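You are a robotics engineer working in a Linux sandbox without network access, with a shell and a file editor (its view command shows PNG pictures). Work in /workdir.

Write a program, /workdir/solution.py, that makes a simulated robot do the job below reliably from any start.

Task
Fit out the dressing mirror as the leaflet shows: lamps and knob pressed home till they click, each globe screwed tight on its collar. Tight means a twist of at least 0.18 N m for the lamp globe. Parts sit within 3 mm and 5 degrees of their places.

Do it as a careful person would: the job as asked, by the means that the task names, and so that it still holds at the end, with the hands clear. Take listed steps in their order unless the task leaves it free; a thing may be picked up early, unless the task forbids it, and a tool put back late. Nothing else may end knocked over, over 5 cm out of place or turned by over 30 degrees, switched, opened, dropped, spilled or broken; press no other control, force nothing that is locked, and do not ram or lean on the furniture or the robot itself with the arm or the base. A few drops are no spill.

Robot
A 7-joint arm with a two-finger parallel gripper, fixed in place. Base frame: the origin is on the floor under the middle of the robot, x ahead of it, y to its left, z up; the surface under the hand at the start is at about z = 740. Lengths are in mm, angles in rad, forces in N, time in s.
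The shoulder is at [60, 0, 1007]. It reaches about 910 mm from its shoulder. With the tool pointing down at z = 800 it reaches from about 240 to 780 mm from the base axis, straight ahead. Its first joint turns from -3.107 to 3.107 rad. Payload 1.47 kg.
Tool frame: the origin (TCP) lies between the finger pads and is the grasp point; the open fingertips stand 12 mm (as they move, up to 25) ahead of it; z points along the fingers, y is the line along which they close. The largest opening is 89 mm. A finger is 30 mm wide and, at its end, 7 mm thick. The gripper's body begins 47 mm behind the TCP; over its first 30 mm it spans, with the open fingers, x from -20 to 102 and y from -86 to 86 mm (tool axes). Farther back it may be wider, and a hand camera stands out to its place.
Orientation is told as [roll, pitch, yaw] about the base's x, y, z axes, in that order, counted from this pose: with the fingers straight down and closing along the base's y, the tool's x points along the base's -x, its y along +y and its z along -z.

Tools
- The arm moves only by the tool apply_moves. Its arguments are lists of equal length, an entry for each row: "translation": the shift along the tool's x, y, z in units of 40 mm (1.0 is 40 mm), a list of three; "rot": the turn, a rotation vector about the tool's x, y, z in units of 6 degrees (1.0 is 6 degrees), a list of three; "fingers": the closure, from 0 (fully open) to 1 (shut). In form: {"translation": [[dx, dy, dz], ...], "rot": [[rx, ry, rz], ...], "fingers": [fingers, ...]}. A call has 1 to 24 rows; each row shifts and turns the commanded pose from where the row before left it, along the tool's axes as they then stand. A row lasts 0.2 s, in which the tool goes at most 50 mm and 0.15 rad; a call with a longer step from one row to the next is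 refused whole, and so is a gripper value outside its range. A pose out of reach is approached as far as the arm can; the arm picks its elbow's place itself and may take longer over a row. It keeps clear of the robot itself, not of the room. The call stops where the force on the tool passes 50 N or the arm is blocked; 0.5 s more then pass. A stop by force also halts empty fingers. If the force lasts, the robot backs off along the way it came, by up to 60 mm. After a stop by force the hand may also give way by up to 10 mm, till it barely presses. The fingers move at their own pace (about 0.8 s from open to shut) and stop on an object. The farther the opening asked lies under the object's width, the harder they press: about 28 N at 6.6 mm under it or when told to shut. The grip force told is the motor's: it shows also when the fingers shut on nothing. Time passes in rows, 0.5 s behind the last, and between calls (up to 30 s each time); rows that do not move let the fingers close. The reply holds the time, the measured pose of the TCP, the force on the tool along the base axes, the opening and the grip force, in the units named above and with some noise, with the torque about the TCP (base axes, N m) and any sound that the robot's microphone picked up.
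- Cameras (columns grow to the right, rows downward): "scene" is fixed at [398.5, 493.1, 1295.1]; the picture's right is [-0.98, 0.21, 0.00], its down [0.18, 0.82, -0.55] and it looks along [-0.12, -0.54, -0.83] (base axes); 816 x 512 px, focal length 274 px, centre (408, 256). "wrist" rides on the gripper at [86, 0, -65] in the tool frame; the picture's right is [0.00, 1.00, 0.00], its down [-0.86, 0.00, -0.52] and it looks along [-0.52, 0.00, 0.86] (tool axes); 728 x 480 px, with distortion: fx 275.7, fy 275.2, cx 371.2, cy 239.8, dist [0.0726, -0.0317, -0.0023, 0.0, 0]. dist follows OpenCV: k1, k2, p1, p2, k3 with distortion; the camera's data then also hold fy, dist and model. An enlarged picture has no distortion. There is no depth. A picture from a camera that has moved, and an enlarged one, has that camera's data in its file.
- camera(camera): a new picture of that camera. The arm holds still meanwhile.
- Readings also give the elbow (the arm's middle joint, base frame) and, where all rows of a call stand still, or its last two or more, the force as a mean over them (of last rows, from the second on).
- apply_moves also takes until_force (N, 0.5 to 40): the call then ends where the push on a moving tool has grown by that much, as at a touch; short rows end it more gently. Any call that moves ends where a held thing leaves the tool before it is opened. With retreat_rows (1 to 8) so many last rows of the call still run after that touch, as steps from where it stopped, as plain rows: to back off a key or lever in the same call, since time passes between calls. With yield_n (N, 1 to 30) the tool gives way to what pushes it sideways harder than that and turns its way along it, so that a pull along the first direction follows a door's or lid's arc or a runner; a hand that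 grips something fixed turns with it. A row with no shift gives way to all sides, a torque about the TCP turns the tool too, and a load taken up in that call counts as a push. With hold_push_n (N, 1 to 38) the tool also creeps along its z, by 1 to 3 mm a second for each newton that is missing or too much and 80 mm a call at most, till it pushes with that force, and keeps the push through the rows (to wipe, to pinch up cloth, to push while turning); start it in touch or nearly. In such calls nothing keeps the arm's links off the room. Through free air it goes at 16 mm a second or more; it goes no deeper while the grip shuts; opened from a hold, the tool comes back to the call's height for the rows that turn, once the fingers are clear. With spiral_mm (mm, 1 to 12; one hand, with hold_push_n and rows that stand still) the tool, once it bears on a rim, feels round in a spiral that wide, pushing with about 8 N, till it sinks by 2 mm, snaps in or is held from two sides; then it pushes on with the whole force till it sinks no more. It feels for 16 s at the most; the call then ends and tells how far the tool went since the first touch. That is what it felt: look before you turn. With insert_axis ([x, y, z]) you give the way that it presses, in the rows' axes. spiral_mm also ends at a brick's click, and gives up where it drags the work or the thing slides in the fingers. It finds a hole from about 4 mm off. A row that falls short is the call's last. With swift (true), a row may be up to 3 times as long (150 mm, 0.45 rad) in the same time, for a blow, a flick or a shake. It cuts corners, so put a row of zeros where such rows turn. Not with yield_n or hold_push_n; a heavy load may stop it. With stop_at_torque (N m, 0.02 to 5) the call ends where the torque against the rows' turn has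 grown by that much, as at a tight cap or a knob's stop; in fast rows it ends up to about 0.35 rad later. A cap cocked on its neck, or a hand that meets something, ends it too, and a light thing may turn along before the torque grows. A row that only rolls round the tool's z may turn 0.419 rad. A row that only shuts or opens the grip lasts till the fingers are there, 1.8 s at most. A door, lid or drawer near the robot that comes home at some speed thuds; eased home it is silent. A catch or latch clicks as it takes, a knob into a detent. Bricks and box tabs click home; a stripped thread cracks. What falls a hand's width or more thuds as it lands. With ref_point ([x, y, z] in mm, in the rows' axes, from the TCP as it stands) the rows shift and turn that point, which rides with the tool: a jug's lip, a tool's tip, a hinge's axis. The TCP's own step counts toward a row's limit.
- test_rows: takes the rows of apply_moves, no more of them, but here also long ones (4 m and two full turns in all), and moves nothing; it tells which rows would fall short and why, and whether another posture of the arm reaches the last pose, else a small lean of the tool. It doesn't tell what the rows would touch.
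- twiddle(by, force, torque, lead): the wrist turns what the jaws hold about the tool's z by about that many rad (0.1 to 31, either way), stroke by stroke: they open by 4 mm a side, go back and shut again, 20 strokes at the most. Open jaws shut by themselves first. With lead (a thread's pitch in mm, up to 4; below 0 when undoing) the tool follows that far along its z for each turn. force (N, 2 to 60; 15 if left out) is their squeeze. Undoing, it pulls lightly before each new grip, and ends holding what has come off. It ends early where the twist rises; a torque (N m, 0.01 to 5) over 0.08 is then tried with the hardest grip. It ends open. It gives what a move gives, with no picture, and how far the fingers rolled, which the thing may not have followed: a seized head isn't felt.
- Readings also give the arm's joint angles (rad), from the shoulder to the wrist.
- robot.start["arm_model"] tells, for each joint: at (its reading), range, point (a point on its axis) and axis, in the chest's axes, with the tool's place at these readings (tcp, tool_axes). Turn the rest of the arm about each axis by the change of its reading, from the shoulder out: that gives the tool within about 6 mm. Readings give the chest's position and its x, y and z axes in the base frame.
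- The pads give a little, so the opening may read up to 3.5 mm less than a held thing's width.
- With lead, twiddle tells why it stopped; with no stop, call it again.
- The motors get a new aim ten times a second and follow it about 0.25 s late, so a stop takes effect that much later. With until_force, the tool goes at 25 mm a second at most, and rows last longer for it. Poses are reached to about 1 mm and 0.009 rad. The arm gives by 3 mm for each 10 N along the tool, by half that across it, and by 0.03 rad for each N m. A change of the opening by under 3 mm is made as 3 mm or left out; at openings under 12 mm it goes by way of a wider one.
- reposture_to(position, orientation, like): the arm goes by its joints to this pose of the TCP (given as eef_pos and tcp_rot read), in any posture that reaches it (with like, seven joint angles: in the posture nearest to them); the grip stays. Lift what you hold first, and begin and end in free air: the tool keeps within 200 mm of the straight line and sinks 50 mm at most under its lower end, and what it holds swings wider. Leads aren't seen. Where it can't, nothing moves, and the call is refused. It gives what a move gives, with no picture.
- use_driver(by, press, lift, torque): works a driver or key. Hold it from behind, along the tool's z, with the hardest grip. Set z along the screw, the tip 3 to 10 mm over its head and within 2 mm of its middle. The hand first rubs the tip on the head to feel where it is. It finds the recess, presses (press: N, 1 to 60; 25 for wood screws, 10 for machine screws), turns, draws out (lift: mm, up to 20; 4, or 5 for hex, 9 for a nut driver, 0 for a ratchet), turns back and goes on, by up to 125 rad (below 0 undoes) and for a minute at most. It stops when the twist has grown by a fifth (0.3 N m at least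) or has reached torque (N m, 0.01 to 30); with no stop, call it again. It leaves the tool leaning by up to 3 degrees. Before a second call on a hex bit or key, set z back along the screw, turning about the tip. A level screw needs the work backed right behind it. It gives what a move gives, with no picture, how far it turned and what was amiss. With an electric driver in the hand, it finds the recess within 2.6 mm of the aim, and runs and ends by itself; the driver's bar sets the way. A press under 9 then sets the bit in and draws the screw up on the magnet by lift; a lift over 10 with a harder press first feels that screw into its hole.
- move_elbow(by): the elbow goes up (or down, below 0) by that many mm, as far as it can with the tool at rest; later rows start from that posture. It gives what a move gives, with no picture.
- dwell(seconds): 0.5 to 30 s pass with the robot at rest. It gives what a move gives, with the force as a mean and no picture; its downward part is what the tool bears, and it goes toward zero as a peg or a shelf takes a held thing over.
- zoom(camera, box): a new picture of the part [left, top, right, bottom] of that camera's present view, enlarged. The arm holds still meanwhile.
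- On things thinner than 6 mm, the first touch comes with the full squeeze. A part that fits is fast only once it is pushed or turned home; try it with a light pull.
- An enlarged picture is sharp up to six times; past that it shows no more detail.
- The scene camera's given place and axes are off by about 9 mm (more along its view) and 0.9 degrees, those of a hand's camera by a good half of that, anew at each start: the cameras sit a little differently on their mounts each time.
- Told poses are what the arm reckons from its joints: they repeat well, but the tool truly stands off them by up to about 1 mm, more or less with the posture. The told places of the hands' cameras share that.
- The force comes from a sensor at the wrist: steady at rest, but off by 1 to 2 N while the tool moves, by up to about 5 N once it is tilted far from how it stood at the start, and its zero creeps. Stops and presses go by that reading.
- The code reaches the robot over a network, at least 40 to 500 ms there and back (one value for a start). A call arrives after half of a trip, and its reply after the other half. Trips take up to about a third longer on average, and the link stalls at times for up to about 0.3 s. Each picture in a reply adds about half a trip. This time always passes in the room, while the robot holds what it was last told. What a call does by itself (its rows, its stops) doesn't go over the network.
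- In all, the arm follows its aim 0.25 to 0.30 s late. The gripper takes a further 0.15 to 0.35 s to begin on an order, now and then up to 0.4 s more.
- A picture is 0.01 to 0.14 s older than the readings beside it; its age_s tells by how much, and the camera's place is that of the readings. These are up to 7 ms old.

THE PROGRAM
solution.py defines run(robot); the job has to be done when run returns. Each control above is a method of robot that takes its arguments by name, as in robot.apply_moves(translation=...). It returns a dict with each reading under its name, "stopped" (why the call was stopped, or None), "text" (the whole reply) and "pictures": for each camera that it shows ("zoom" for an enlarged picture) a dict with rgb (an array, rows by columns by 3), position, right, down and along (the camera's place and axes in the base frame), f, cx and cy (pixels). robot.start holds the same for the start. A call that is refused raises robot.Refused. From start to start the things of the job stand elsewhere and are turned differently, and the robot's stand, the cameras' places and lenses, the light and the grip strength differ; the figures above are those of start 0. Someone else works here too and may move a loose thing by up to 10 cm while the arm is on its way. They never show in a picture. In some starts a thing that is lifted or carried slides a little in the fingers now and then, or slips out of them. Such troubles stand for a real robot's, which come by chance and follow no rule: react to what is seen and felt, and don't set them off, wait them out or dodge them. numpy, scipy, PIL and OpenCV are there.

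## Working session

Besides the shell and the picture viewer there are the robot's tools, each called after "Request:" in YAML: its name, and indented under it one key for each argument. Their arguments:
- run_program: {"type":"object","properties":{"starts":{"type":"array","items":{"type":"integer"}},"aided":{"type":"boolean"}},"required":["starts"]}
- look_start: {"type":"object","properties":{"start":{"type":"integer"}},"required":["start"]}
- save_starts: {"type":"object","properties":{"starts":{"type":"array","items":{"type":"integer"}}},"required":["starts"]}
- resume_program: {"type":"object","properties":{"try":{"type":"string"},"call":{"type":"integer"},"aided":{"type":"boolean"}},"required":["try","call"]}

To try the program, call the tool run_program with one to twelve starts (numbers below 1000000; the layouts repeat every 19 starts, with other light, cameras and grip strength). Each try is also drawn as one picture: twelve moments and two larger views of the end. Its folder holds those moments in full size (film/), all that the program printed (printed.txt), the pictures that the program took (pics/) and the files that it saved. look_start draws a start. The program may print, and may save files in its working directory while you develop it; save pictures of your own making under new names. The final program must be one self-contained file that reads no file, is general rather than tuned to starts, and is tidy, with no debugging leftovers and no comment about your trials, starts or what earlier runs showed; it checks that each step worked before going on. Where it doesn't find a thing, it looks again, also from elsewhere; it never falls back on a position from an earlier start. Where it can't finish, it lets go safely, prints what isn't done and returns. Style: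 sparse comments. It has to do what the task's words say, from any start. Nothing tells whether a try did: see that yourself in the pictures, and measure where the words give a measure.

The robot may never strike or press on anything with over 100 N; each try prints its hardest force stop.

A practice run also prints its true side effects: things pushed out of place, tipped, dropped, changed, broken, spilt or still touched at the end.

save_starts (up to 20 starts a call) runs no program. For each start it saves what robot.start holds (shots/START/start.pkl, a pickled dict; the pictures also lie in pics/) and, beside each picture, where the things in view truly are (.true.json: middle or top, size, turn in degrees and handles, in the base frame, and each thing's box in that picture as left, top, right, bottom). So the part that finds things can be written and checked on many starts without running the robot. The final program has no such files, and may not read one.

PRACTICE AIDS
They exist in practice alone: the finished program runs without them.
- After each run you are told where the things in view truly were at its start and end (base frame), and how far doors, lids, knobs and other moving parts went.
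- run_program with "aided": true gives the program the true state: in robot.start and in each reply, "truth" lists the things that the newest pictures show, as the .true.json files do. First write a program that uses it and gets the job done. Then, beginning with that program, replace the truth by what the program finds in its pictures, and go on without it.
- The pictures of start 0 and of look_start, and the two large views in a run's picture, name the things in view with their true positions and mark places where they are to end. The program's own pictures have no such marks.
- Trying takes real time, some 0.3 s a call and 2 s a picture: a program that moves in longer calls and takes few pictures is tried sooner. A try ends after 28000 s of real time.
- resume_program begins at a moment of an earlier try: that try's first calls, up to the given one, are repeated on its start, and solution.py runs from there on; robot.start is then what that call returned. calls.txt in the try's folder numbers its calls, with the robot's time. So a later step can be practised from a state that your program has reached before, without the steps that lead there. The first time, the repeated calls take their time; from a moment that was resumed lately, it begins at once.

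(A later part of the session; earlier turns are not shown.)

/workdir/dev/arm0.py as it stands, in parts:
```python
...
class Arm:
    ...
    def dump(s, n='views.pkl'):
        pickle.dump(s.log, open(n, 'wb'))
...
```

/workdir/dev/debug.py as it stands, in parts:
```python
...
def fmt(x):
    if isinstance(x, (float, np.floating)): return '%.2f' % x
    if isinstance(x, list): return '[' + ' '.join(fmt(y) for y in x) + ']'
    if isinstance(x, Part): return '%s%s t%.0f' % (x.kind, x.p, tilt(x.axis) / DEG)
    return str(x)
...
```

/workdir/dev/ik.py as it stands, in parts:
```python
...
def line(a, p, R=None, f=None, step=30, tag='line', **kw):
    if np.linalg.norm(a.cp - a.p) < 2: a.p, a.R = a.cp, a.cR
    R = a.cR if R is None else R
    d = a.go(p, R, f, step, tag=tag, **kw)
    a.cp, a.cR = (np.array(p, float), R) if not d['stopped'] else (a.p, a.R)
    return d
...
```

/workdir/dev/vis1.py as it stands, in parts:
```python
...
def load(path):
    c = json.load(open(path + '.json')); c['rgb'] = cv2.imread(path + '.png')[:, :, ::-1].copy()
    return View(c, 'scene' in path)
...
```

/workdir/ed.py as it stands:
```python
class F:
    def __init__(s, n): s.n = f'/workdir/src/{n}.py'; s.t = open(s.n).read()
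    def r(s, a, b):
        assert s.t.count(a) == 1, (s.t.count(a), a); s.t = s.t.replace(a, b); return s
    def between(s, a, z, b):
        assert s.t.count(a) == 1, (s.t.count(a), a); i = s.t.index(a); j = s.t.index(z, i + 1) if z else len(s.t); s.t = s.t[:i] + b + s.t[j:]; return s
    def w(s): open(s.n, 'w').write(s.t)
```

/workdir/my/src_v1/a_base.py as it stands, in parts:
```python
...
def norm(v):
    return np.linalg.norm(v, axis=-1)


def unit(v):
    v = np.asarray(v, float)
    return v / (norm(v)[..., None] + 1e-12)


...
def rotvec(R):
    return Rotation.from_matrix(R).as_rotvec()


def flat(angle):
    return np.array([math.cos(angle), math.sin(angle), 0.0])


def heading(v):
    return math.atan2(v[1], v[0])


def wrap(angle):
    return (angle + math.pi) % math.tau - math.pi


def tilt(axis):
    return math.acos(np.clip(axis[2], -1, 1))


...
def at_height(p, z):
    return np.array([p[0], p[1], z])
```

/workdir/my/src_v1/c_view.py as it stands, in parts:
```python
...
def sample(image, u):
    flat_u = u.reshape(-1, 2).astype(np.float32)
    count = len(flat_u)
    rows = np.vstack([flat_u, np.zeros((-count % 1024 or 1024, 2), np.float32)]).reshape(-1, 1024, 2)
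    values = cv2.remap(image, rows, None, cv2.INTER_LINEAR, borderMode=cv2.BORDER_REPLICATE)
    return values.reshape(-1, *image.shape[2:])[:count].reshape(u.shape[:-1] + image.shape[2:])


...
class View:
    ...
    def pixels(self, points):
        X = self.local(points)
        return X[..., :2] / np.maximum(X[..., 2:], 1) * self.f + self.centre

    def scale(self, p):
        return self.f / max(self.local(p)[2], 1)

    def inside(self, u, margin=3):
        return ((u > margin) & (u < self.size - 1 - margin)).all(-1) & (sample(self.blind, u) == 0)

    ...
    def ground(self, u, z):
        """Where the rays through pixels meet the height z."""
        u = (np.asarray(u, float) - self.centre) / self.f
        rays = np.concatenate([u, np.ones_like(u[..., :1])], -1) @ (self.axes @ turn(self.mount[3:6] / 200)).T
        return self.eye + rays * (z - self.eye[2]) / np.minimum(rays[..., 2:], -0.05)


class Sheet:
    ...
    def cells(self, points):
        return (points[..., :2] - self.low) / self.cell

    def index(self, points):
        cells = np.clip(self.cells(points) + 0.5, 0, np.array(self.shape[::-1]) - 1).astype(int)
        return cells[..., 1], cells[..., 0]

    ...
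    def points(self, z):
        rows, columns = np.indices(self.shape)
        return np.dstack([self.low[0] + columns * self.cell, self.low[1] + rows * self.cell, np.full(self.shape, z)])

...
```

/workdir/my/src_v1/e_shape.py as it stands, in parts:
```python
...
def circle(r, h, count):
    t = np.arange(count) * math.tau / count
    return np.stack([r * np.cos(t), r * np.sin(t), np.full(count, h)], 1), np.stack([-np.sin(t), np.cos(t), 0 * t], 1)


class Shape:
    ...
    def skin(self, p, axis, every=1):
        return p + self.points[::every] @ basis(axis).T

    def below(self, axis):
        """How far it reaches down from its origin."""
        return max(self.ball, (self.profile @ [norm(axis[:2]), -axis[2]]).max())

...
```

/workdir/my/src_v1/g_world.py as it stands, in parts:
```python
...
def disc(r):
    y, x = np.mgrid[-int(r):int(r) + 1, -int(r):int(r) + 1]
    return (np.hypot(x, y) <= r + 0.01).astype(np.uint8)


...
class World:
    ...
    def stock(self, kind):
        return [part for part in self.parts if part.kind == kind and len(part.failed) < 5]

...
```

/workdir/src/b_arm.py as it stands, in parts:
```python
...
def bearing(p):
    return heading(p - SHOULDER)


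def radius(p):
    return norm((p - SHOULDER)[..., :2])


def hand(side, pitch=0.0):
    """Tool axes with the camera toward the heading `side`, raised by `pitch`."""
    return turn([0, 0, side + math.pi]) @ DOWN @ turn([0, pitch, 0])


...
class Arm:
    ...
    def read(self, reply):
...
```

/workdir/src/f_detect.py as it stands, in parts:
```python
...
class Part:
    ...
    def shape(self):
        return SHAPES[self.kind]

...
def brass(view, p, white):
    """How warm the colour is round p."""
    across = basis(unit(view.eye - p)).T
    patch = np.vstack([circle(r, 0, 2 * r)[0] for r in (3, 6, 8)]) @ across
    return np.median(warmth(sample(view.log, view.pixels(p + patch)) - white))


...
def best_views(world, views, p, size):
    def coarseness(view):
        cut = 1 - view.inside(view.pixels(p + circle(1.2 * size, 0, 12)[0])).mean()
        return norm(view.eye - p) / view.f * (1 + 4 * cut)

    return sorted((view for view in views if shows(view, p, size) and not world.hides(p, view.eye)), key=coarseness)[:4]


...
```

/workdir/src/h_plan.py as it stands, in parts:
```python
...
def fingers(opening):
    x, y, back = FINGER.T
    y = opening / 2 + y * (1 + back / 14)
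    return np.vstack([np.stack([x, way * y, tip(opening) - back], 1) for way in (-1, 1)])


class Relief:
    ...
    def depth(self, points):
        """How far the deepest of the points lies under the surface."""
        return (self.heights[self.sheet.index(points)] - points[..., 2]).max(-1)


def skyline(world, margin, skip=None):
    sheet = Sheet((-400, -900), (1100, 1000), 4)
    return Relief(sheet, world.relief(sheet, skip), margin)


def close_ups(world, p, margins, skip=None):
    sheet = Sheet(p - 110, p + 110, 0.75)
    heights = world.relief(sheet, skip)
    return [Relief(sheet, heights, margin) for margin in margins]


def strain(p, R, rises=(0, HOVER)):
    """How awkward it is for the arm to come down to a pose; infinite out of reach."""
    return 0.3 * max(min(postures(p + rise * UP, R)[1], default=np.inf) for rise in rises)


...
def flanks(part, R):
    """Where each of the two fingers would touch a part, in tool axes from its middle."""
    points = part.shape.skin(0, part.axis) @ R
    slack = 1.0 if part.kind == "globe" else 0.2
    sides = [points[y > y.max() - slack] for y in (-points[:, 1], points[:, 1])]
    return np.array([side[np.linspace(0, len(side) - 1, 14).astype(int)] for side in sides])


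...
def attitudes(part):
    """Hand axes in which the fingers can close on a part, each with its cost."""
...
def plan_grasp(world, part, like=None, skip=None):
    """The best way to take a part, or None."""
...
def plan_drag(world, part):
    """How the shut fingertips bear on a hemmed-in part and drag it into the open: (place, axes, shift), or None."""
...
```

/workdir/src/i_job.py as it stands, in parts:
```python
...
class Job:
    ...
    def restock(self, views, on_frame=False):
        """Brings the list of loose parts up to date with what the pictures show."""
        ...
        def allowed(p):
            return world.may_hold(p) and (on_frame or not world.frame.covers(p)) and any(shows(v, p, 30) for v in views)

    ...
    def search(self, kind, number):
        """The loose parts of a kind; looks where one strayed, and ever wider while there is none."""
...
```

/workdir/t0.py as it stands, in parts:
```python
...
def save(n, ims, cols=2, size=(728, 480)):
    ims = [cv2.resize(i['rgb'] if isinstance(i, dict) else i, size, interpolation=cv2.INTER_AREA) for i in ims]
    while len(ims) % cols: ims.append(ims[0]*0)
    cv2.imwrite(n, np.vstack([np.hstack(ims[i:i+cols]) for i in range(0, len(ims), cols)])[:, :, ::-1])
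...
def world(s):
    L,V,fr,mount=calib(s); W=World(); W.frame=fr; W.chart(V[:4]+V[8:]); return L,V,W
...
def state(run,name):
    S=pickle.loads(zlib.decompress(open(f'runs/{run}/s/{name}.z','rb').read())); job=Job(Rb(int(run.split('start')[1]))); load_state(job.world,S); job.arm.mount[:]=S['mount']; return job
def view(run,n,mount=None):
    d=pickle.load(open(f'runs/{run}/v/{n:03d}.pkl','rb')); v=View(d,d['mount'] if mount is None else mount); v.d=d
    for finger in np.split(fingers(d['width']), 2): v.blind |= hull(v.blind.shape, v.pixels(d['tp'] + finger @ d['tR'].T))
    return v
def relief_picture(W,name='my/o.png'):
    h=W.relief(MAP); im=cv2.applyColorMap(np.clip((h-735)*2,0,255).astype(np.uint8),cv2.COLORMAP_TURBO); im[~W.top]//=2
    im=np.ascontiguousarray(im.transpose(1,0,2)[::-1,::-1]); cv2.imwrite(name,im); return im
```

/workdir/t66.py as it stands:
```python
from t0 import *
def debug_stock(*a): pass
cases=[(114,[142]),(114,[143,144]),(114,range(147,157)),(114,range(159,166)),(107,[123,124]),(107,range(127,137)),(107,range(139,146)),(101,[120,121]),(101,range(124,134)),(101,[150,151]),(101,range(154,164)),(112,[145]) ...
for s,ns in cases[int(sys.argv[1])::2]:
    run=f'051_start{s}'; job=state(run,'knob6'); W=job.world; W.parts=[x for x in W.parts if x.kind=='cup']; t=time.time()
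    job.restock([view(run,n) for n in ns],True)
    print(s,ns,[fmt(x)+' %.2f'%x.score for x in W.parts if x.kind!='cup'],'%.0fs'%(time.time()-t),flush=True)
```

View /workdir/my/o.png

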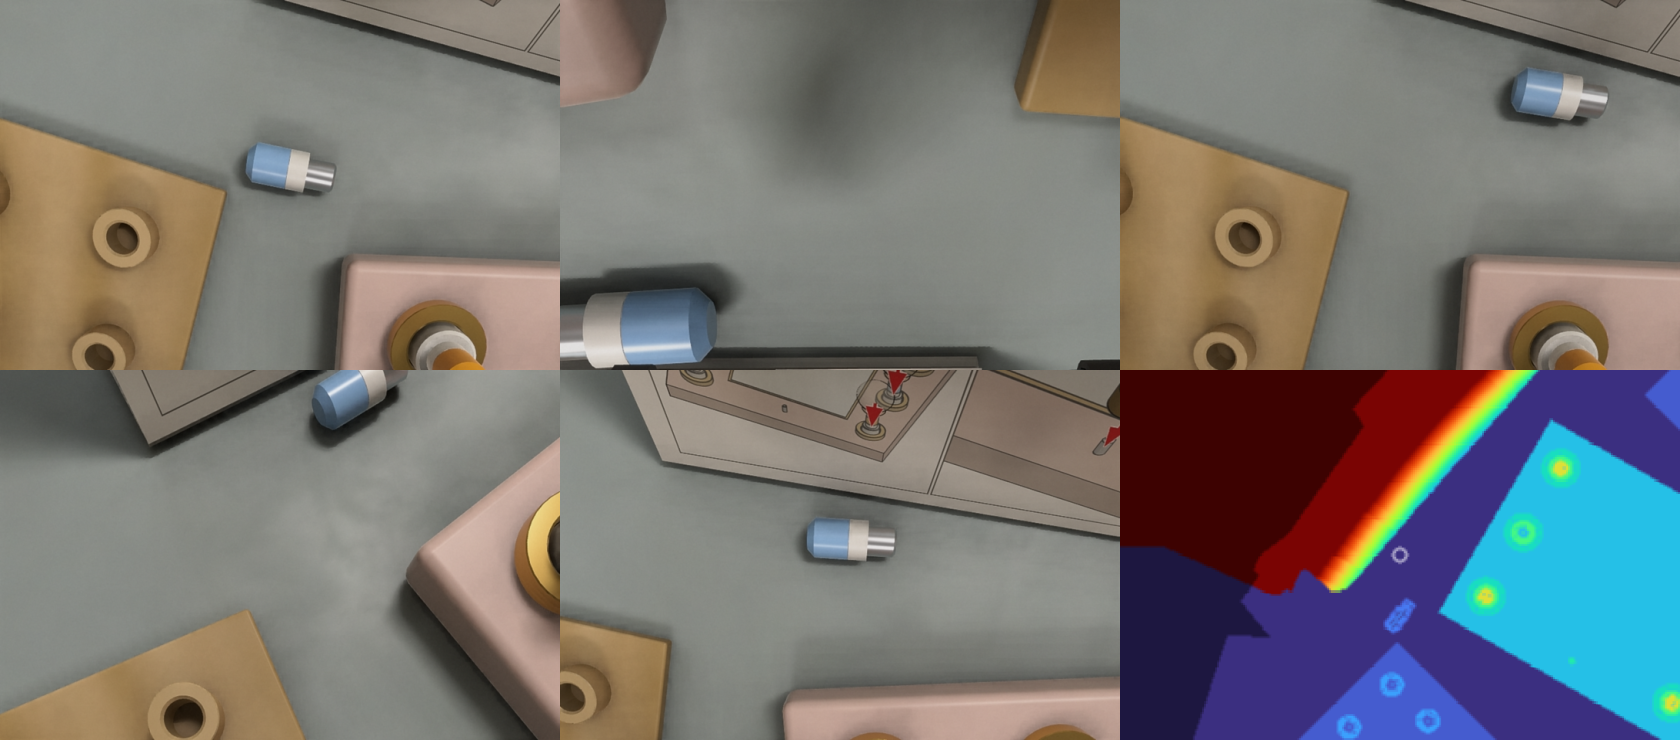

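```bash
cd /workdir && python3 - <<'E'
import json,glob
seen=set()
for f in sorted(glob.glob('shots/*/pics/*scene*.true.json'))[:19]:
    T=json.load(open(f)); T=T if isinstance(T,list) else T.get('things',T)
    for t in T:
        if not any(k in t['name'] for k in('lamp','knob','frame')) and t['name'] not in seen: seen.add(t['name']); print(f,t)
E
cat > t70.py <<'E'
exec(open('t0.py').read())
run='051_start116'; job=state(run,'daylight5'); W=job.world
W.parts=[x for x in W.parts if x.kind!='daylight']
job.restock([view(run,n) for n in (73,75)],True)
part=[x for x in W.parts if x.kind=='daylight'][0]; print(part.p,part.axis)
around=skyline(W,12,part); rooms=close_ups(W,part.p,(5,2.5,1.1,0),part)
for R,cost in sorted(attitudes(part),key=lambda o:o[1]):
    c=flanks(part,R); w=np.ptp(c[...,1]); mid=part.p+R@[0,0,6-tip(w)]
    s=strain(mid,R)
    if s<np.inf: print('side %4.0f pitch %3.0f cost %5.1f strain %.1f body %5.1f fing'%(wrap(heading(R[:,0])-bearing(part.p))/DEG,math.asin(R[2,0])/DEG,cost,s,around.depth(mid+BODY@R.T)),[round(float(r.depth(mid+fingers(w+2*g)@R.T)),1) for r,g in zip(rooms,(5,3.5,2.2,1.5))])
print(plan_grasp(W,part),plan_drag(W,part))
E
python3 t70.py | cut -c1-150
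```

```text
stock + daylight(455,641,748 t89 1.38) -
[455.53 641.34 748.15] [-0.81  0.59  0.01]
side  176 pitch -12 cost  14.1 strain 0.4 body  13.7 fing [32.4, 0.4, 0.7, 0.8]
side   -4 pitch  12 cost  14.1 strain 0.0 body 106.4 fing [32.4, 0.4, 0.7, 0.8]
side  175 pitch -25 cost  14.4 strain 0.2 body  34.1 fing [28.9, 3.3, 3.5, 3.6]
side   -5 pitch  25 cost  14.4 strain 0.2 body  39.9 fing [28.9, 3.3, 3.5, 3.6]
side  161 pitch -12 cost  14.6 strain 0.0 body  25.6 fing [44.4, 38.3, 0.6, 0.8]
side  -19 pitch  12 cost  14.6 strain 0.0 body 122.0 fing [44.4, 38.3, 0.6, 0.8]
side -169 pitch -12 cost  14.6 strain 0.2 body  37.1 fing [45.6, 40.6, 38.2, 35.0]
side   11 pitch  12 cost  14.6 strain 0.0 body 126.5 fing [45.6, 40.6, 38.2, 35.0]
side  175 pitch -35 cost  14.7 strain 0.7 body  53.2 fing [23.4, 5.1, 5.3, 5.4]
side   -5 pitch  38 cost  14.8 strain 1.4 body  21.2 fing [22.7, 5.5, 5.7, 5.9]
side  160 pitch -25 cost  14.9 strain 0.1 body  32.6 fing [40.8, 34.7, 3.5, 3.6]
side  -20 pitch  25 cost  14.9 strain 0.1 body  57.2 fing [40.8, 34.7, 3.5, 3.6]
side -170 pitch -25 cost  14.9 strain 0.2 body  34.2 fing [42.1, 37.0, 34.6, 31.3]
side   10 pitch  25 cost  14.9 strain 0.2 body  58.8 fing [42.1, 37.0, 34.6, 31.3]
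side   -5 pitch  50 cost  15.2 strain 0.9 body  38.9 fing [6.8, 7.0, 7.2, 7.3]
side  160 pitch -35 cost  15.2 strain 0.3 body  44.2 fing [36.5, 31.0, 5.2, 5.4]
side -170 pitch -35 cost  15.2 strain 0.5 body  53.5 fing [38.0, 32.7, 29.2, 28.6]
side  -20 pitch  38 cost  15.3 strain 0.6 body  32.3 fing [34.6, 29.0, 5.7, 5.8]
side   10 pitch  38 cost  15.3 strain 1.1 body  19.6 fing [37.3, 31.9, 28.4, 25.6]
side   -5 pitch  60 cost  15.5 strain 0.8 body  54.5 fing [7.6, 7.8, 7.9, 8.0]
side  -20 pitch  50 cost  15.7 strain 0.4 body  48.8 fing [27.5, 7.0, 7.2, 7.3]
side   10 pitch  50 cost  15.7 strain 0.6 body  39.0 fing [30.7, 25.0, 23.1, 21.1]
side  148 pitch -12 cost  16.0 strain 0.1 body  65.6 fing [56.5, 48.6, 43.7, 42.3]
side  -32 pitch  12 cost  16.0 strain 0.1 body 126.1 fing [56.5, 48.6, 43.7, 42.3]
side -156 pitch -12 cost  16.0 strain 0.0 body  71.9 fing [58.3, 50.8, 46.9, 42.6]
side   24 pitch  12 cost  16.0 strain 0.0 body 131.1 fing [58.3, 50.8, 46.9, 42.6]
side  -20 pitch  60 cost  16.0 strain 0.3 body  63.6 fing [23.0, 8.4, 8.5, 8.6]
side   10 pitch  60 cost  16.1 strain 0.5 body  54.7 fing [25.1, 19.4, 7.9, 8.0]
side  147 pitch -25 cost  16.3 strain 0.0 body  30.1 fing [52.9, 45.8, 40.8, 38.7]
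side  -33 pitch  25 cost  16.3 strain 0.0 body  70.3 fing [52.9, 45.8, 40.8, 38.7]
side -157 pitch -25 cost  16.3 strain 0.1 body  40.5 fing [54.7, 47.2, 44.0, 41.2]
side   23 pitch  25 cost  16.3 strain 0.1 body  70.5 fing [54.7, 47.2, 44.0, 41.2]
side  147 pitch -35 cost  16.6 strain 0.1 body  34.8 fing [48.0, 42.3, 37.3, 33.7]
side -157 pitch -35 cost  16.6 strain 0.2 body  53.4 fing [50.7, 43.4, 40.5, 36.3]
side  -33 pitch  38 cost  16.7 strain 0.1 body  35.2 fing [47.2, 40.0, 36.5, 32.9]
side   23 pitch  38 cost  16.7 strain 0.3 body  21.1 fing [48.6, 42.6, 39.7, 35.5]
side  -33 pitch  50 cost  17.1 strain 0.2 body  50.4 fing [41.2, 35.5, 30.4, 27.6]
side   23 pitch  50 cost  17.1 strain 0.3 body  48.7 fing [44.3, 37.3, 34.0, 31.1]
side  -33 pitch  60 cost  17.4 strain 0.2 body  63.5 fing [36.0, 30.2, 25.1, 11.9]
side   23 pitch  60 cost  17.4 strain 0.2 body  61.8 fing [37.0, 32.3, 28.8, 25.8]
side  136 pitch -12 cost  18.0 strain 0.2 body  97.5 fing [61.7, 53.8, 50.6, 47.2]
side  -44 pitch  12 cost  18.0 strain 0.2 body 128.1 fing [61.7, 53.8, 50.6, 47.2]
side -144 pitch -12 cost  18.0 strain 0.1 body 101.6 fing [60.9, 52.2, 48.8, 45.8]
side   36 pitch  12 cost  18.0 strain 0.1 body 125.7 fing [60.9, 52.2, 48.8, 45.8]
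side  135 pitch -25 cost  18.2 strain 0.0 body  62.0 fing [58.2, 50.2, 47.0, 43.5]
side  -45 pitch  25 cost  18.2 strain 0.0 body  70.2 fing [58.2, 50.2, 47.0, 43.5]
side -145 pitch -25 cost  18.3 strain 0.0 body  63.2 fing [56.5, 48.6, 45.1, 42.2]
side   35 pitch  25 cost  18.3 strain 0.0 body  66.2 fing [56.5, 48.6, 45.1, 42.2]
side  135 pitch -35 cost  18.5 strain 0.0 body  41.8 fing [53.9, 47.5, 43.2, 40.8]
side -145 pitch -35 cost  18.6 strain 0.1 body  47.3 fing [53.0, 45.9, 42.4, 39.4]
side  -45 pitch  38 cost  18.6 strain 0.0 body  35.0 fing [51.7, 45.5, 42.4, 39.2]
side   35 pitch  38 cost  18.7 strain 0.1 body  40.7 fing [52.5, 43.7, 40.4, 37.2]
side  -45 pitch  50 cost  19.1 strain 0.1 body  50.2 fing [46.9, 40.3, 35.5, 34.3]
side   35 pitch  50 cost  19.1 strain 0.2 body  50.1 fing [48.7, 39.9, 36.2, 32.9]
side  -45 pitch  60 cost  19.4 strain 0.2 body  63.3 fing [43.1, 35.2, 30.5, 28.0]
side   35 pitch  60 cost  19.4 strain 0.1 body  63.2 fing [46.1, 38.7, 34.2, 30.6]
None None
```

```bash
cd /workdir && cat > t71.py <<'E'
exec(open('t0.py').read())
run='051_start116'; job=state(run,'daylight5'); W=job.world
ims=[]
P=MAP.points(0); 
for n in range(1,19):
    v=view(run,n,job.arm.mount)
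    u=v.pixels(np.array([500,690,800.]))
    if v.inside(u): print(n,v.eye,u)
import glob
print(sorted(glob.glob(f'runs/{run}/pics/*scene*.png'))[:3])
part=Part('daylight',np.array([455.53,641.34,748.15]),unit([-0.81,0.59,0.01]))
around=skyline(W,12,part); bare=skyline(W,0,part)
for R,cost in attitudes(part):
    c=flanks(part,R); w=np.ptp(c[...,1]); mid=part.p+R@[0,0,6-tip(w)]
    if cost<14.9 and strain(mid,R)<np.inf:
        B=mid+BODY@R.T; d=around.depth(B[:,None]); i=d.argmax(); print(round(wrap(heading(R[:,0])-bearing(part.p))/DEG),round(math.asin(R[2,0])/DEG),d[i].round(),BODY[i],B[i],sample(W.tall,MAP.cells(B[i][None])),bare.depth(B).round())
E
python3 t71.py
```

```text
8 [ 317.28  669.81 1060.04] [675.93  11.5 ]
9 [ 523.28  585.58 1059.75] [226.23  67.08]
['runs/051_start116/pics/000_scene.png', 'runs/051_start116/pics/001_scene.png', 'runs/051_start116/pics/420_scene.png']
175 -12 14.0 [102. -16. -54.] [401.29 538.86 797.34] [0.] 10.0
175 -25 34.0 [ 86. -32. -54.] [417.79 534.69 776.86] [0.] 27.0
175 -35 53.0 [ 86. -16. -54.] [402.7  541.48 757.75] [0.] 44.0
-5 12 106.0 [102.  32. -54.] [532.05 690.48 839.59] [919.09] 82.0
-5 25 40.0 [102. -48. -54.] [454.09 719.04 857.11] [863.19] 15.0
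-5 38 21.0 [-38.    17.2  -64.67] [422.13 565.56 789.83] [0.] 7.0
160 -12 26.0 [-38.  86. -47.] [420.47 722.68 820.41] [135.68] 5.0
-20 12 122.0 [102. -48. -54.] [492.07 731.43 840.04] [936.95] 98.0
-170 -12 37.0 [-38. -86. -47.] [544.86 632.08 818.87] [832.98] 13.0
10 12 126.0 [102.  48. -54.] [531.54 702.68 839.55] [938.45] 101.0
```

```bash
cd /workdir && cat > t72.py <<'E'
exec(open('t0.py').read())
rng=np.random.default_rng(int(sys.argv[1])); out=[]
runs=sorted(glob.glob('runs/051_start*'))+sorted(glob.glob('runs/046_start*'))+sorted(glob.glob('runs/045_start*'))
t=time.time(); n=0
while time.time()-t<float(sys.argv[2]):
    run=runs[rng.integers(len(runs))]; S=sorted(glob.glob(run+'/s/*.z'))
    if not S: continue
    name=os.path.basename(S[rng.integers(len(S))])[:-2]; kind=name[:-1]
    try: job=state(run[5:],name)
    except Exception as e: continue
    W=job.world; st=W.stock(kind)
    if not st: continue
    part=st[rng.integers(len(st))]
    if kind in LAMPS and tilt(part.axis)<0.5: continue
    for _ in range(20):
        p=part.p+rng.uniform(40,100)*flat(rng.uniform(0,6.3)); ax=part.axis
        if kind in LAMPS: ax=unit(at_height(ax,0))
        elif tilt(ax)<0.6: ax=UP
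        g=W.ground(p); p=at_height(p,g+part.shape.below(ax)+0.2)
        room,=close_ups(W,p,(5,),part)
        if g<DECK and room.depth(part.shape.skin(p,ax,3))<0.3 and W.top[MAP.index(p+circle(35,0,8)[0])].all(): break
    else: continue
    old=part.p; part.p,part.axis=p,ax; n+=1
    if plan_grasp(W,part) is None:
        out.append((run[5:],name,old,p,ax)); print(run[5:],name,p.round(),round(radius(p)),flush=True)
print(n,len(out)); pickle.dump(out,open(f'my/tight{sys.argv[1]}.pkl','wb'))
E
(python3 t72.py 1 240 > my/a1.txt & python3 t72.py 2 240 > my/a2.txt; wait); cat my/a1.txt my/a2.txt | tail -70
```

```text
045_start41 warm2 [772. 513. 748.] 878
051_start114 daylight5 [779. 314. 748.] 784
051_start116 daylight4 [430. 640. 748.] 740
045_start46 globe3 [ 153. 1055.  764.] 1059
051_start102 collar3 [214. 887. 744.] 900
045_start38 daylight4 [735. 270. 748.] 727
045_start41 warm0 [682. 617. 748.] 876
051_start102 daylight5 [398. 806. 748.] 874
046_start67 warm2 [377. 803. 748.] 863
045_start46 globe3 [ 135. 1011.  764.] 1014
492 10
051_start113 globe5 [172. 875. 764.] 882
051_start116 daylight5 [468. 601. 748.] 727
045_start41 warm1 [705. 598. 748.] 880
045_start53 warm3 [371. 844. 748.] 899
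051_start102 daylight5 [399. 821. 748.] 888
045_start41 warm2 [788. 497. 748.] 881
051_start107 globe5 [895.  90. 764.] 840
051_start116 daylight5 [433. 626. 748.] 728
045_start41 warm0 [790. 492. 748.] 880
051_start113 globe3 [220. 944. 764.] 957
051_start107 globe0 [913. 132. 764.] 863
051_start110 warm1 [285. 865. 748.] 893
045_start41 warm1 [714. 586. 748.] 878
045_start41 warm2 [752. 546. 748.] 881
459 14
```

```bash
cd /workdir && python3 - <<'E'
import re,glob,numpy as np
for f in sorted(glob.glob('runs/0[345]*/log.txt')):
    L=open(f).read().splitlines()
    for i,l in enumerate(L):
        m=re.search(r'gone (\w+) \[(.*?)\]',l)
        if m and m[1]!='cup':
            p=np.array(m[2].split(),float)
            for k in L[i+1:i+8]:
                n=re.search(r'stock \+.*?'+m[1]+r'\((-?\d+),(-?\d+),(\d+)',k)
                if n:
                    q=np.array(n.groups(),float); d=np.linalg.norm((q-p)[:2])
                    if 25<d<130 and not any('STOP' in x for x in L[max(0,i-10):i]): print(f[5:17],m[1],'d %.0f r %.0f -> %.0f z %.0f -> %.0f'%(d,np.hypot(p[0]-60,p[1]),np.hypot(q[0]-60,q[1]),p[2],q[2]))
                    break
E
python3 - <<'E'
import os; os.chdir('/workdir')
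from ed import F
F('h_plan').r('''BODY = np.vstack([box((-38, -86, -100), (38, 86, -47), 18), box((38, -48, -95), (102, 48, -54), 18),
                  box((-70, -50, -175), (60, 50, -110), 25)] + [circle(r, z, 36)[0] for r, z in ((110, -205), (131, -247))])''',
'''BODY = np.vstack([box((-20, -86, -100), (38, 86, -47), 20), box((-38, -86, -100), (-20, 86, -77), 23),
                  box((38, -48, -95), (102, 48, -54), 18), box((-70, -50, -175), (60, 50, -110), 25)]
                 + [circle(r, z, 36)[0] for r, z in ((110, -205), (131, -247))])''').w()
E
cat > t73.py <<'E'
exec(open('t0.py').read())
cases=[('051_start116','daylight5',None,np.array([455.53,641.34,748.15]),unit([-0.81,0.59,0.01]))]+[c for k in (1,2) for c in pickle.load(open(f'my/tight{k}.pkl','rb'))]
for run,name,old,p,ax in cases:
    if radius(p)>float(sys.argv[1]): continue
    job=state(run,name); W=job.world; st=W.stock(name[:-1]); part=st[0] if old is None else min(st,key=lambda x:norm(x.p-old))
    part.p,part.axis=p,ax; t=time.time(); g=plan_grasp(W,part); d=None if g else plan_drag(W,part)
    print(run,name,p.round(),round(radius(p)),g and 'cost %.1f side %.0f pitch %.0f'%(g.cost,wrap(heading(g.R[:,0])-bearing(p))/DEG,math.asin(g.R[2,0])/DEG),d and d[2],'%.1fs'%(time.time()-t),flush=True)
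E
python3 t73.py 905
```

```text
032_start4/l warm d 54 r 544 -> 575 z 756 -> 755
035_start7/l collar d 60 r 682 -> 637 z 753 -> 752
041_start18/ collar d 32 r 470 -> 469 z 746 -> 744
041_start4/l collar d 57 r 586 -> 535 z 753 -> 751
042_start21/ collar d 51 r 624 -> 674 z 749 -> 744
042_start31/ collar d 79 r 718 -> 797 z 748 -> 744
042_start36/ warm d 102 r 774 -> 867 z 748 -> 748
042_start36/ knob d 103 r 889 -> 824 z 754 -> 753
045_start41/ collar d 53 r 647 -> 700 z 752 -> 751
046_start71/ warm d 98 r 581 -> 675 z 756 -> 756
048_start67/ daylight d 57 r 719 -> 758 z 748 -> 748
051_start102 collar d 72 r 804 -> 876 z 748 -> 744
051_start103 globe d 99 r 539 -> 620 z 774 -> 771
051_start112 collar d 81 r 529 -> 606 z 752 -> 751
051_start114 warm d 71 r 606 -> 643 z 756 -> 756
051_start114 globe d 53 r 524 -> 503 z 763 -> 763
051_start114 knob d 62 r 957 -> 922 z 754 -> 753
051_start114 knob d 96 r 904 -> 957 z 754 -> 753
051_start114 knob d 59 r 923 -> 956 z 753 -> 753
051_start116 daylight d 65 r 723 -> 753 z 748 -> 747
051_start116 daylight5 [456. 641. 748.] 753 None None 3.9s
045_start41 warm2 [772. 513. 748.] 878 None [-26.   0.   0.] 3.6s
051_start114 daylight5 [779. 314. 748.] 784 None [-26.   0.   0.] 3.3s
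051_start116 daylight4 [430. 640. 748.] 740 cost 17.5 side -9 pitch 25 None 0.3s
051_start102 collar3 [214. 887. 744.] 900 None None 6.7s
045_start38 daylight4 [735. 270. 748.] 727 cost 17.1 side -15 pitch 25 None 0.3s
045_start41 warm0 [682. 617. 748.] 876 None [-26.   0.   0.] 3.5s
051_start102 daylight5 [398. 806. 748.] 874 None None 2.7s
046_start67 warm2 [377. 803. 748.] 863 None [-22.52 -13.     0.  ] 3.9s
051_start113 globe5 [172. 875. 764.] 882 None None 3.1s
051_start116 daylight5 [468. 601. 748.] 727 cost 16.0 side -5 pitch 25 None 0.2s
045_start41 warm1 [705. 598. 748.] 880 None [-22.52 -13.     0.  ] 3.8s
045_start53 warm3 [371. 844. 748.] 899 None None 3.3s
051_start102 daylight5 [399. 821. 748.] 888 None None 3.0s
045_start41 warm2 [788. 497. 748.] 881 None [-13.    22.52   0.  ] 3.3s
051_start107 globe5 [895.  90. 764.] 840 None [ -0. -26.   0.] 2.9s
051_start116 daylight5 [433. 626. 748.] 728 cost 16.0 side -8 pitch 25 None 0.2s
045_start41 warm0 [790. 492. 748.] 880 None [-22.52 -13.     0.  ] 3.4s
051_start107 globe0 [913. 132. 764.] 863 None [-13.    22.52   0.  ] 2.9s
051_start110 warm1 [285. 865. 748.] 893 None None 3.9s
045_start41 warm1 [714. 586. 748.] 878 None [-26.   0.   0.] 3.7s
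045_start41 warm2 [752. 546. 748.] 881 None [-26.   0.   0.] 3.6s
```

```bash
cd /workdir && cat > t74.py <<'E'
exec(open('t0.py').read())
cases=[c for k in (1,2) for c in pickle.load(open(f'my/tight{k}.pkl','rb'))]
ims=[]
for run,name,old,p,ax in cases:
    if not any(norm(p[:2]-q)<2 for q in ((214,887),(398,806),(172,875),(371,844),(285,865),(772,513))): continue
    job=state(run,name); W=job.world; st=W.stock(name[:-1]); part=min(st,key=lambda x:norm(x.p-old)); part.p,part.axis=p,ax
    im=relief_picture(W,'my/r.png'); u=MAP.cells(p); h,w=im.shape[:2]; c=(int(w-1-u[1]),int(h-1-u[0])); cv2.circle(im,c,14,(255,255,255),1)
    u=MAP.cells(SHOULDER); cv2.line(im,c,(int(w-1-u[1]),int(h-1-u[0])),(255,255,255),1)
    ims.append(cv2.getRectSubPix(im,(300,200),(float(c[0]),float(c[1])))[:,:,::-1].copy()); cv2.putText(ims[-1],run[4:],(2,12),0,0.4,(255,255,255),1)
    around=skyline(W,12,part); o=[]
    for R,cost in attitudes(part):
        c=flanks(part,R); w=np.ptp(c[...,1]); mid=part.p+R@[0,0,6-tip(w)]
        if strain(mid,R)<np.inf:
            B=mid+BODY@R.T; d=around.depth(B[:,None]); i=d.argmax(); o.append((round(d[i]),round(wrap(heading(R[:,0])-bearing(part.p))/DEG),round(math.asin(R[2,0])/DEG),BODY[i].round().tolist()))
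    print(run,p.round(),len(o),sorted(o)[:3])
save('my/o.png',ims,3,(540,360))
E
python3 t74.py
```

```text
045_start41 [772. 513. 748.] 4 [(-15, -8, 50, [-70.0, 50.0, -110.0]), (-15, 7, 50, [-70.0, 0.0, -110.0]), (10, -21, 60, [-70.0, 0.0, -110.0])]
051_start102 [214. 887. 744.] 0 []
051_start102 [398. 806. 748.] 6 [(38, -26, 60, [38.0, 67.0, -47.0]), (71, -13, 60, [19.0, 86.0, -47.0]), (117, -13, 50, [102.0, 48.0, -54.0])]
051_start113 [172. 875. 764.] 0 []
045_start53 [371. 844. 748.] 0 []
051_start110 [285. 865. 748.] 0 []
```

View /workdir/my/o.png

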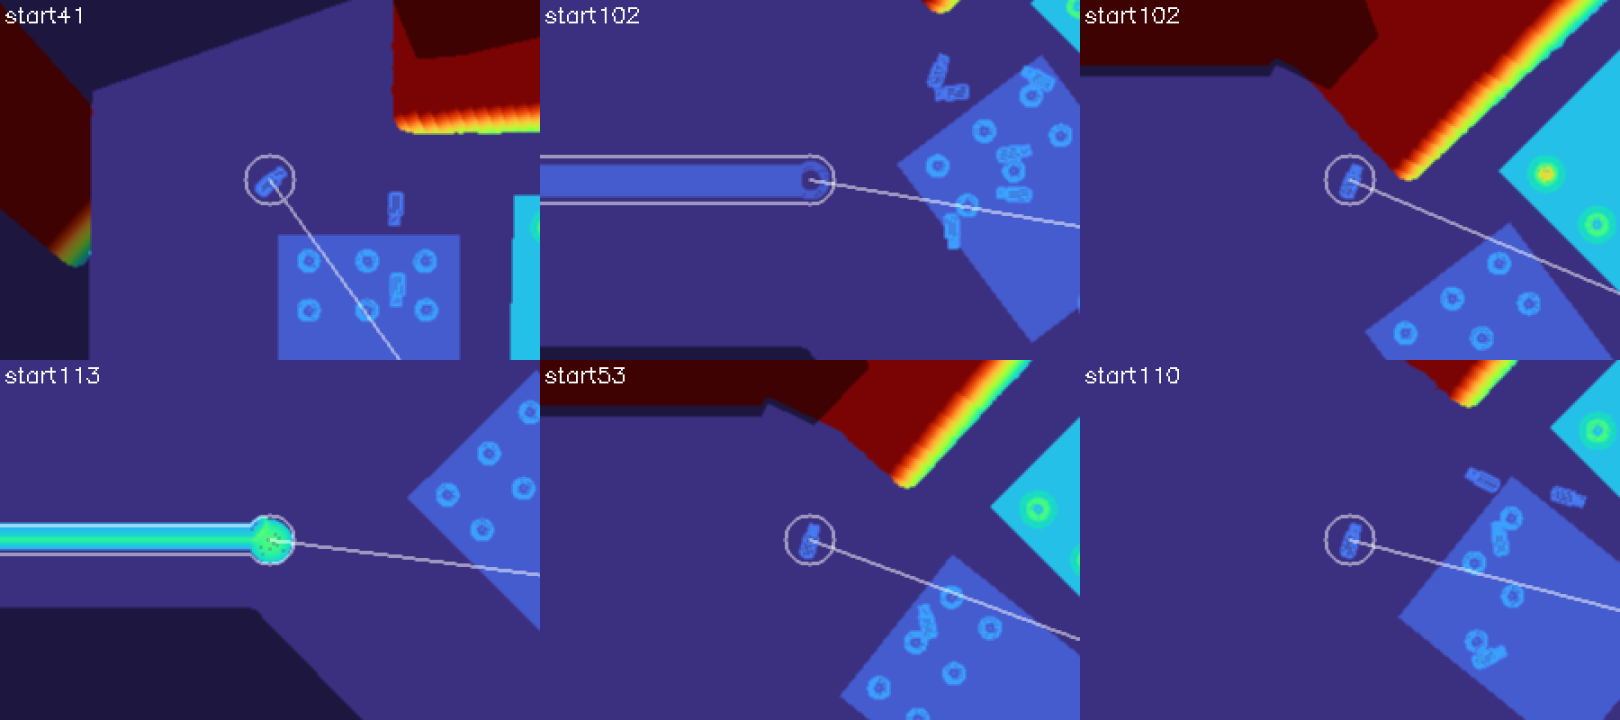

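```bash
cd /workdir && python3 - <<'E'
from ed import F
F('h_plan').r('''def attitudes(part):''','''def attitudes(part, pitches):''').r('''        found = [(hand(side, pitch), 0) for side in sides for pitch in PITCHES]''','''        found = [(hand(side, pitch), 0) for side in sides for pitch in pitches]''').r(
'''for side in square + all_round for pitch in PITCHES]''','''for side in square + all_round for pitch in pitches]''').r(
'''[math.pi / 2 - slant - 25 * DEG, *PITCHES]''','''[math.pi / 2 - slant - 25 * DEG, *pitches]''').r(
'''for side in square for pitch in PITCHES]
    for R, cost''','''for side in square for pitch in pitches]
    for R, cost''').r('''def plan_grasp(world, part, like=None, skip=None):
    """The best way to take a part, or None."""
    around = skyline(world, 12, skip or part)
''','''def plan_grasp(world, part, like=None, skip=None, tight=False):
    """The best way to take a part, with narrow margins only where there is no other; or None."""
    margin, pitches = (4, np.arange(-36, 67, 6) * DEG) if tight else (12, PITCHES)
    around = skyline(world, margin, skip or part)
''').r('''options = [(cost + (0 if like is None else 3 * min(norm(rotvec(like.T @ R)), 1)), R) for R, cost in attitudes(part)]''',
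'''options = [(cost + 15 * tight + (0 if like is None else 3 * min(norm(rotvec(like.T @ R)), 1)), R)
               for R, cost in attitudes(part, pitches)]''').r('''BODY @ R.T) + 6, -14)''','''BODY @ R.T) + margin / 2, -14)''').r(
'''    return best if best.cost < np.inf else None
''','''    if best.cost < np.inf:
        return best
    return None if tight or skip else plan_grasp(world, part, like, tight=True)
''').w()
E
python3 t73.py 905 | head -14
```

```text
051_start116 daylight5 [456. 641. 748.] 753 cost 34.6 side -5 pitch 30 None 1.2s
045_start41 warm2 [772. 513. 748.] 878 cost 34.4 side 22 pitch 60 None 0.6s
051_start114 daylight5 [779. 314. 748.] 784 cost 37.9 side -30 pitch 42 None 1.0s
051_start116 daylight4 [430. 640. 748.] 740 cost 17.5 side -9 pitch 25 None 0.3s
051_start102 collar3 [214. 887. 744.] 900 None None 7.3s
045_start38 daylight4 [735. 270. 748.] 727 cost 17.1 side -15 pitch 25 None 0.2s
045_start41 warm0 [682. 617. 748.] 876 None [-26.   0.   0.] 3.9s
051_start102 daylight5 [398. 806. 748.] 874 None None 3.1s
046_start67 warm2 [377. 803. 748.] 863 cost 37.2 side -31 pitch 60 None 0.6s
051_start113 globe5 [172. 875. 764.] 882 None None 3.3s
051_start116 daylight5 [468. 601. 748.] 727 cost 16.0 side -5 pitch 25 None 0.2s
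045_start41 warm1 [705. 598. 748.] 880 None [-22.52 -13.     0.  ] 4.2s
045_start53 warm3 [371. 844. 748.] 899 None None 3.8s
051_start102 daylight5 [399. 821. 748.] 888 None None 3.4sTraceback (most recent call last):
  File "/workdir/t73.py", line 7, in <module>
    print(run,name,p.round(),round(radius(p)),g and 'cost %.1f side %.0f pitch %.0f'%(g.cost,wrap(heading(g.R[:,0])-bearing(p))/DEG,math.asin(g.R[2,0])/DEG),d and d[2],'%.1fs'%(time.time()-t),flush=True)
    ~~~~~^^^^^^^^^^^^^^^^^^^^^^^^^^^^^^^^^^^^^^^^^^^^^^^^^^^^^^^^^^^^^^^^^^^^^^^^^^^^^^^^^^^^^^^^^^^^^^^^^^^^^^^^^^^^^^^^^^^^^^^^^^^^^^^^^^^^^^^^^^^^^^^^^^^^^^^^^^^^^^^^^^^^^^^^^^^^^^^^^^^^^^^^^^^^^^^^^^
BrokenPipeError: [Errno 32] Broken pipe
Exception ignored on flushing sys.stdout:
BrokenPipeError: [Errno 32] Broken pipe
```

```bash
cd /workdir && cat > t75.py <<'E'
from t0 import *
import t0, collections
t0.debug_stock=lambda *a:None
T=collections.Counter(); N=collections.Counter(); rec=[]
s0=t0.settle; h0=t0.hints
def settle2(world,views,kind,p,*a,**k):
    t=time.time(); r=s0(world,views,kind,p,*a,**k); T[kind]+=time.time()-t; N[kind]+=1
    if kind=='knob': rec.append((p.round(),round(float(max([brass(v,p,world.white) for v in best_views(world,views,p,16)],default=0)),2),r and round(float(r.score),2),r and round(tilt(r.axis)/DEG)))
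    return r
def hints2(*a):
    t=time.time(); r=h0(*a); T['hints']+=time.time()-t; return r
t0.settle=settle2; t0.hints=hints2
s=int(sys.argv[1]); ns=range(int(sys.argv[2]),int(sys.argv[3]))
run=f'051_start{s}'; job=state(run,'knob6'); W=job.world; W.parts=[x for x in W.parts if x.kind=='cup']
job.restock([view(run,n) for n in ns],True); print(T,N,[fmt(x) for x in W.parts if x.kind!='cup'])
print(' '.join('%d,%d:b%s/s%s/t%s'%(r[0][0],r[0][1],*r[1:]) for r in rec))
E
(python3 t75.py 101 150 152 > my/a1.txt & python3 t75.py 114 147 157 > my/a2.txt; wait); cut -c1-2500 my/a1.txt my/a2.txt; python3 - <<'E'
import os; os.chdir('/workdir')
exec(open('t0.py').read())
run='051_start101'; p=np.array([526,239,753.]); ims=[]
for n in (150,151,232,124,125,126,127,128,129,130,131,132,133):
    v=view(run,n)
    if v.inside(v.pixels(p)):
        k=4/v.scale(p); u=v.pixels(p); im=cv2.resize(v.rgb,None,fx=k,fy=k,interpolation=cv2.INTER_CUBIC); im=cv2.getRectSubPix(im,(300,300),tuple(map(float,u*k))); cv2.putText(im,str(n),(2,12),0,0.45,(255,0,0),1); ims.append(im)
save('my/o.png',ims,4,(300,300))
E
```

```text
Counter({'globe': 6.343439340591431, 'knob': 3.696604013442993, 'hints': 1.2718710899353027, 'collar': 0.22747254371643066, 'cup': 0.17102432250976562}) Counter({'knob': 13, 'globe': 10, 'cup': 8, 'collar': 1}) []
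523,237:b0.66/s-0.11/t82 519,230:b0.51/s-0.1/t81 513,224:b-0.03/s-0.43/t24 301,170:b0.14/s0.28/t27 458,196:b-0.03/s-0.8/t30 365,115:b0.17/s0.22/t6 440,35:b0.17/s0.26/t9 286,191:b0.16/s0.37/t3 313,172:b0.13/s0.29/t173 471,93:b0.35/s0.11/t86 472,216:b0.13/s0.14/t59 362,105:b0.18/s0.28/t16 407,73:b0.16/s0.22/t175
Counter({'globe': 103.0493836402893, 'knob': 16.685941219329834, 'collar': 15.466269493103027, 'hints': 5.723353862762451, 'warm': 3.359575033187866, 'cup': 2.192650079727173}) Counter({'globe': 160, 'cup': 58, 'knob': 57, 'collar': 45, 'warm': 4}) ['knob[ 558.57 -142.47  760.61] t85']
576,293:b0.58/s0.28/t23 496,281:b0.18/s0.53/t2 579,274:b0.12/s0.49/t15 657,44:b0.15/s0.54/t170 575,49:b0.04/s0.61/t3 650,55:b0.25/s0.52/t171 487,293:b0.28/s0.31/t22 496,274:b0.32/s0.55/t3 576,286:b0.41/s0.36/t2 577,281:b0.09/s0.46/t167 558,-142:b0.68/s1.06/t85 651,47:b0.17/s0.46/t172 646,59:b0.32/s0.15/t7 496,51:b0.18/s0.51/t167 490,45:b0.17/s0.52/t169 484,34:b0.29/s-1.27/t15 661,286:b0.27/s0.46/t2 646,63:b0.26/s0.19/t20 657,282:b0.19/s0.49/t3 549,-138:b0.68/s0.46/t171 651,274:b0.26/s0.48/t177 648,54:b0.36/s0.41/t23 568,57:b0.17/s0.5/t20 351,739:b0.02/s0.52/t27 492,287:b0.18/s0.51/t20 664,292:b0.47/s0.33/t3 577,45:b0.07/s0.56/t3 664,39:b0.4/s0.3/t25 652,283:b0.44/s0.51/t174 578,464:b0.44/s0.52/t177 644,290:b0.53/s0.3/t27 634,464:b0.44/s0.56/t172 487,37:b0.28/s0.36/t178 335,594:b0.08/s0.24/t82 685,773:b0.1/s0.32/t4 816,346:b0.05/s0.34/t3 650,46:b0.19/s0.39/t3 663,34:b0.26/s0.14/t4 582,381:b0.46/s0.5/t2 351,559:b0.07/s0.34/t26 642,384:b0.47/s0.45/t15 601,774:b0.14/s0.4/t18 336,568:b0.11/s0.13/t6 568,282:b0.17/s0.44/t174 571,53:b0.15/s0.56/t2 478,-443:b0.15/s0.37/t2 497,261:b0.29/s0.28/t26 630,385:b0.45/s0.44/t7 779,-27:b0.17/s0.28/t175 343,-269:b-0.03/s0.39/t5 349,538:b0.08/s0.24/t6 342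,583:b0.08/s0.33/t28 598,192:b0.12/s0.12/t4 686,27:b0.15/s-1.26/t175 352,-95:b-0.03/s0.36/t6 490,42:b0.22/s0.44/t18 797,146:b0.05/s0.29/t4
```

View /workdir/my/o.png

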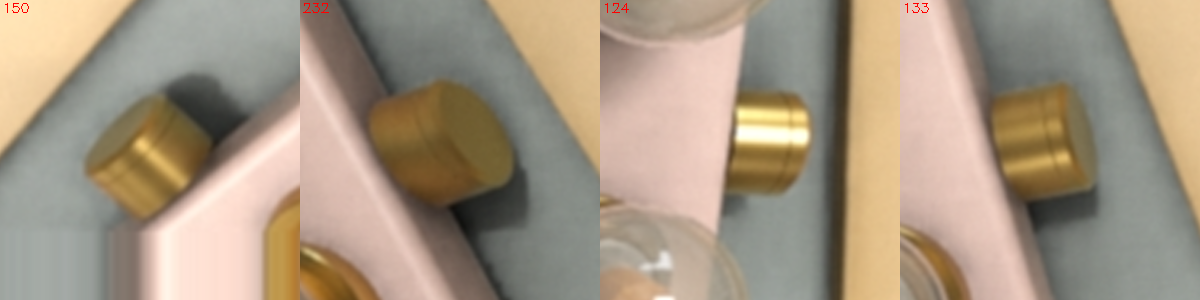

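```bash
cd /workdir && python3 - <<'E'
from ed import F
steps='''STEPS = (("collar", range(6)), ("warm", range(4)), ("daylight", (4, 5)), ("globe", range(6)), ("knob", (SHAFT,)))\n'''
F('i_job').r(steps,'').r('''        return [f"{kind} on {'the shaft' if number == SHAFT else f'socket {number + 1}'}"
                for kind, numbers in STEPS for number in numbers if kind not in self.world.fitted[number]]
''','''        return [f"{kind} on {'the shaft' if number == SHAFT else f'socket {number + 1}'}" for kind, number in self.world.missing()]
''').w()
F('d_frame').r('SEATED = {',steps+'SEATED = {').w()
F('g_world').r('''    def fitted_parts(self):''','''    def missing(self):
        return [(kind, number) for kind, numbers in STEPS for number in numbers if kind not in self.fitted[number]]

    def fitted_parts(self):''').w()
F('f_detect').r('world.ground(skin, -2)','world.ground(skin, -5)').r('''parts = [(part.kind, part.p) for part in world.fitted_parts()], list(known)
''','''parts = [(part.kind, part.p) for part in world.fitted_parts()], list(known)
    wanted = {"cup"} | {kind for kind, _ in world.missing()}
''').r('''        if not allowed(p) or any(k == kind''','''        if kind not in wanted or not allowed(p) or any(k == kind''').w()
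E
(python3 t66.py 0 > my/a1.txt & python3 t66.py 1 > my/a2.txt; wait); cat my/a1.txt my/a2.txt | grep -v "^stock" | sort | cut -c1-200
```

```text
101 [120, 121] [] 8s
101 [150, 151] ['knob[525.59 240.47 754.26] t81 0.89'] 4s
101 range(124, 134) [] 40s
101 range(154, 164) [] 40s
103 [123, 124] ['knob[560.07 177.44 761.22] t86 1.24'] 6s
107 [123, 124] ['knob[653.68  87.03 761.  ] t84 0.86'] 5s
107 range(127, 137) ['knob[652.91  86.41 760.71] t97 0.92'] 30s
107 range(139, 146) ['knob[653.62  86.97 761.52] t87 0.76'] 9s
110 [128, 129] ['knob[493.03 280.3  750.07] t179 1.07'] 5s
112 [145] ['knob[548.92 176.09 761.47] t86 0.82'] 1s
112 range(131, 142) ['knob[514.5  265.16 753.13] t86 0.98'] 27s
114 [142] ['knob[ 558.36 -143.08  761.38] t92 0.92'] 1s
114 [143, 144] ['knob[ 558.48 -142.63  761.13] t85 1.03'] 3s
114 range(147, 157) ['knob[ 558.57 -142.47  760.61] t85 1.06'] 25s
114 range(159, 166) [] 8s
115 range(190, 201) ['knob[592.35  -4.07 780.81] t86 1.08'] 34s
```

```bash
cd /workdir && python3 - <<'E'
from ed import F
F('f_detect').r('''    orange = cv2.morphologyEx(shade, cv2.MORPH_CLOSE, disc(3)) > 0.92
    for kind, mask, size in (("warm", shade > 1.05, 9), ("warm", orange, 9), ("daylight", shade < -0.25, 9), ("globe", glassy, 23)):
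''','''    matt = cv2.morphologyEx(shade, cv2.MORPH_CLOSE, disc(3))
    for kind, mask, size in (("warm", shade > 1.05, 9), ("warm", matt > 0.92, 9), ("daylight", shade < -0.25, 9),
                             ("globe", glassy, 23), ("knob", matt > 0.55, 15)):
''').r('''(0.55 if kind == "globe" else 0.28)''','''(0.28 if kind in LAMPS else 0.5)''').w()
E
(python3 t75.py 101 124 134 > my/a1.txt & python3 t75.py 101 154 164 > my/a2.txt; wait); for f in my/a1.txt my/a2.txt; do head -1 $f | cut -c1-300; tail -1 $f | tr ' ' '\n' | grep "^5[0-4].,2[2-5]" | tr '\n' ' '; done
```

```text
Counter({'knob': 31.818966388702393, 'hints': 6.2642412185668945, 'cup': 2.9118943214416504}) Counter({'knob': 96, 'cup': 78}) []
528,245:b0.66/s0.64/t14 531,237:b0.63/s0.51/t18 527,245:b0.65/s0.51/t18 522,235:b0.63/s0.54/t13 515,225:b-0.04/s0.41/t90 538,227:b0.29/s0.14/t95 Counter({'knob': 33.35903596878052, 'hints': 5.893852233886719, 'cup': 2.903700828552246}) Counter({'knob': 100, 'cup': 77}) []
526,243:b0.66/s0.65/t19 531,237:b0.65/s0.45/t2 522,235:b0.63/s0.46/t3 528,244:b0.65/s0.5/t20 535,251:b0.14/s0.56/t88 539,226:b0.59/s0.19/t84 515,225:b-0.04/s0.4/t90 
```

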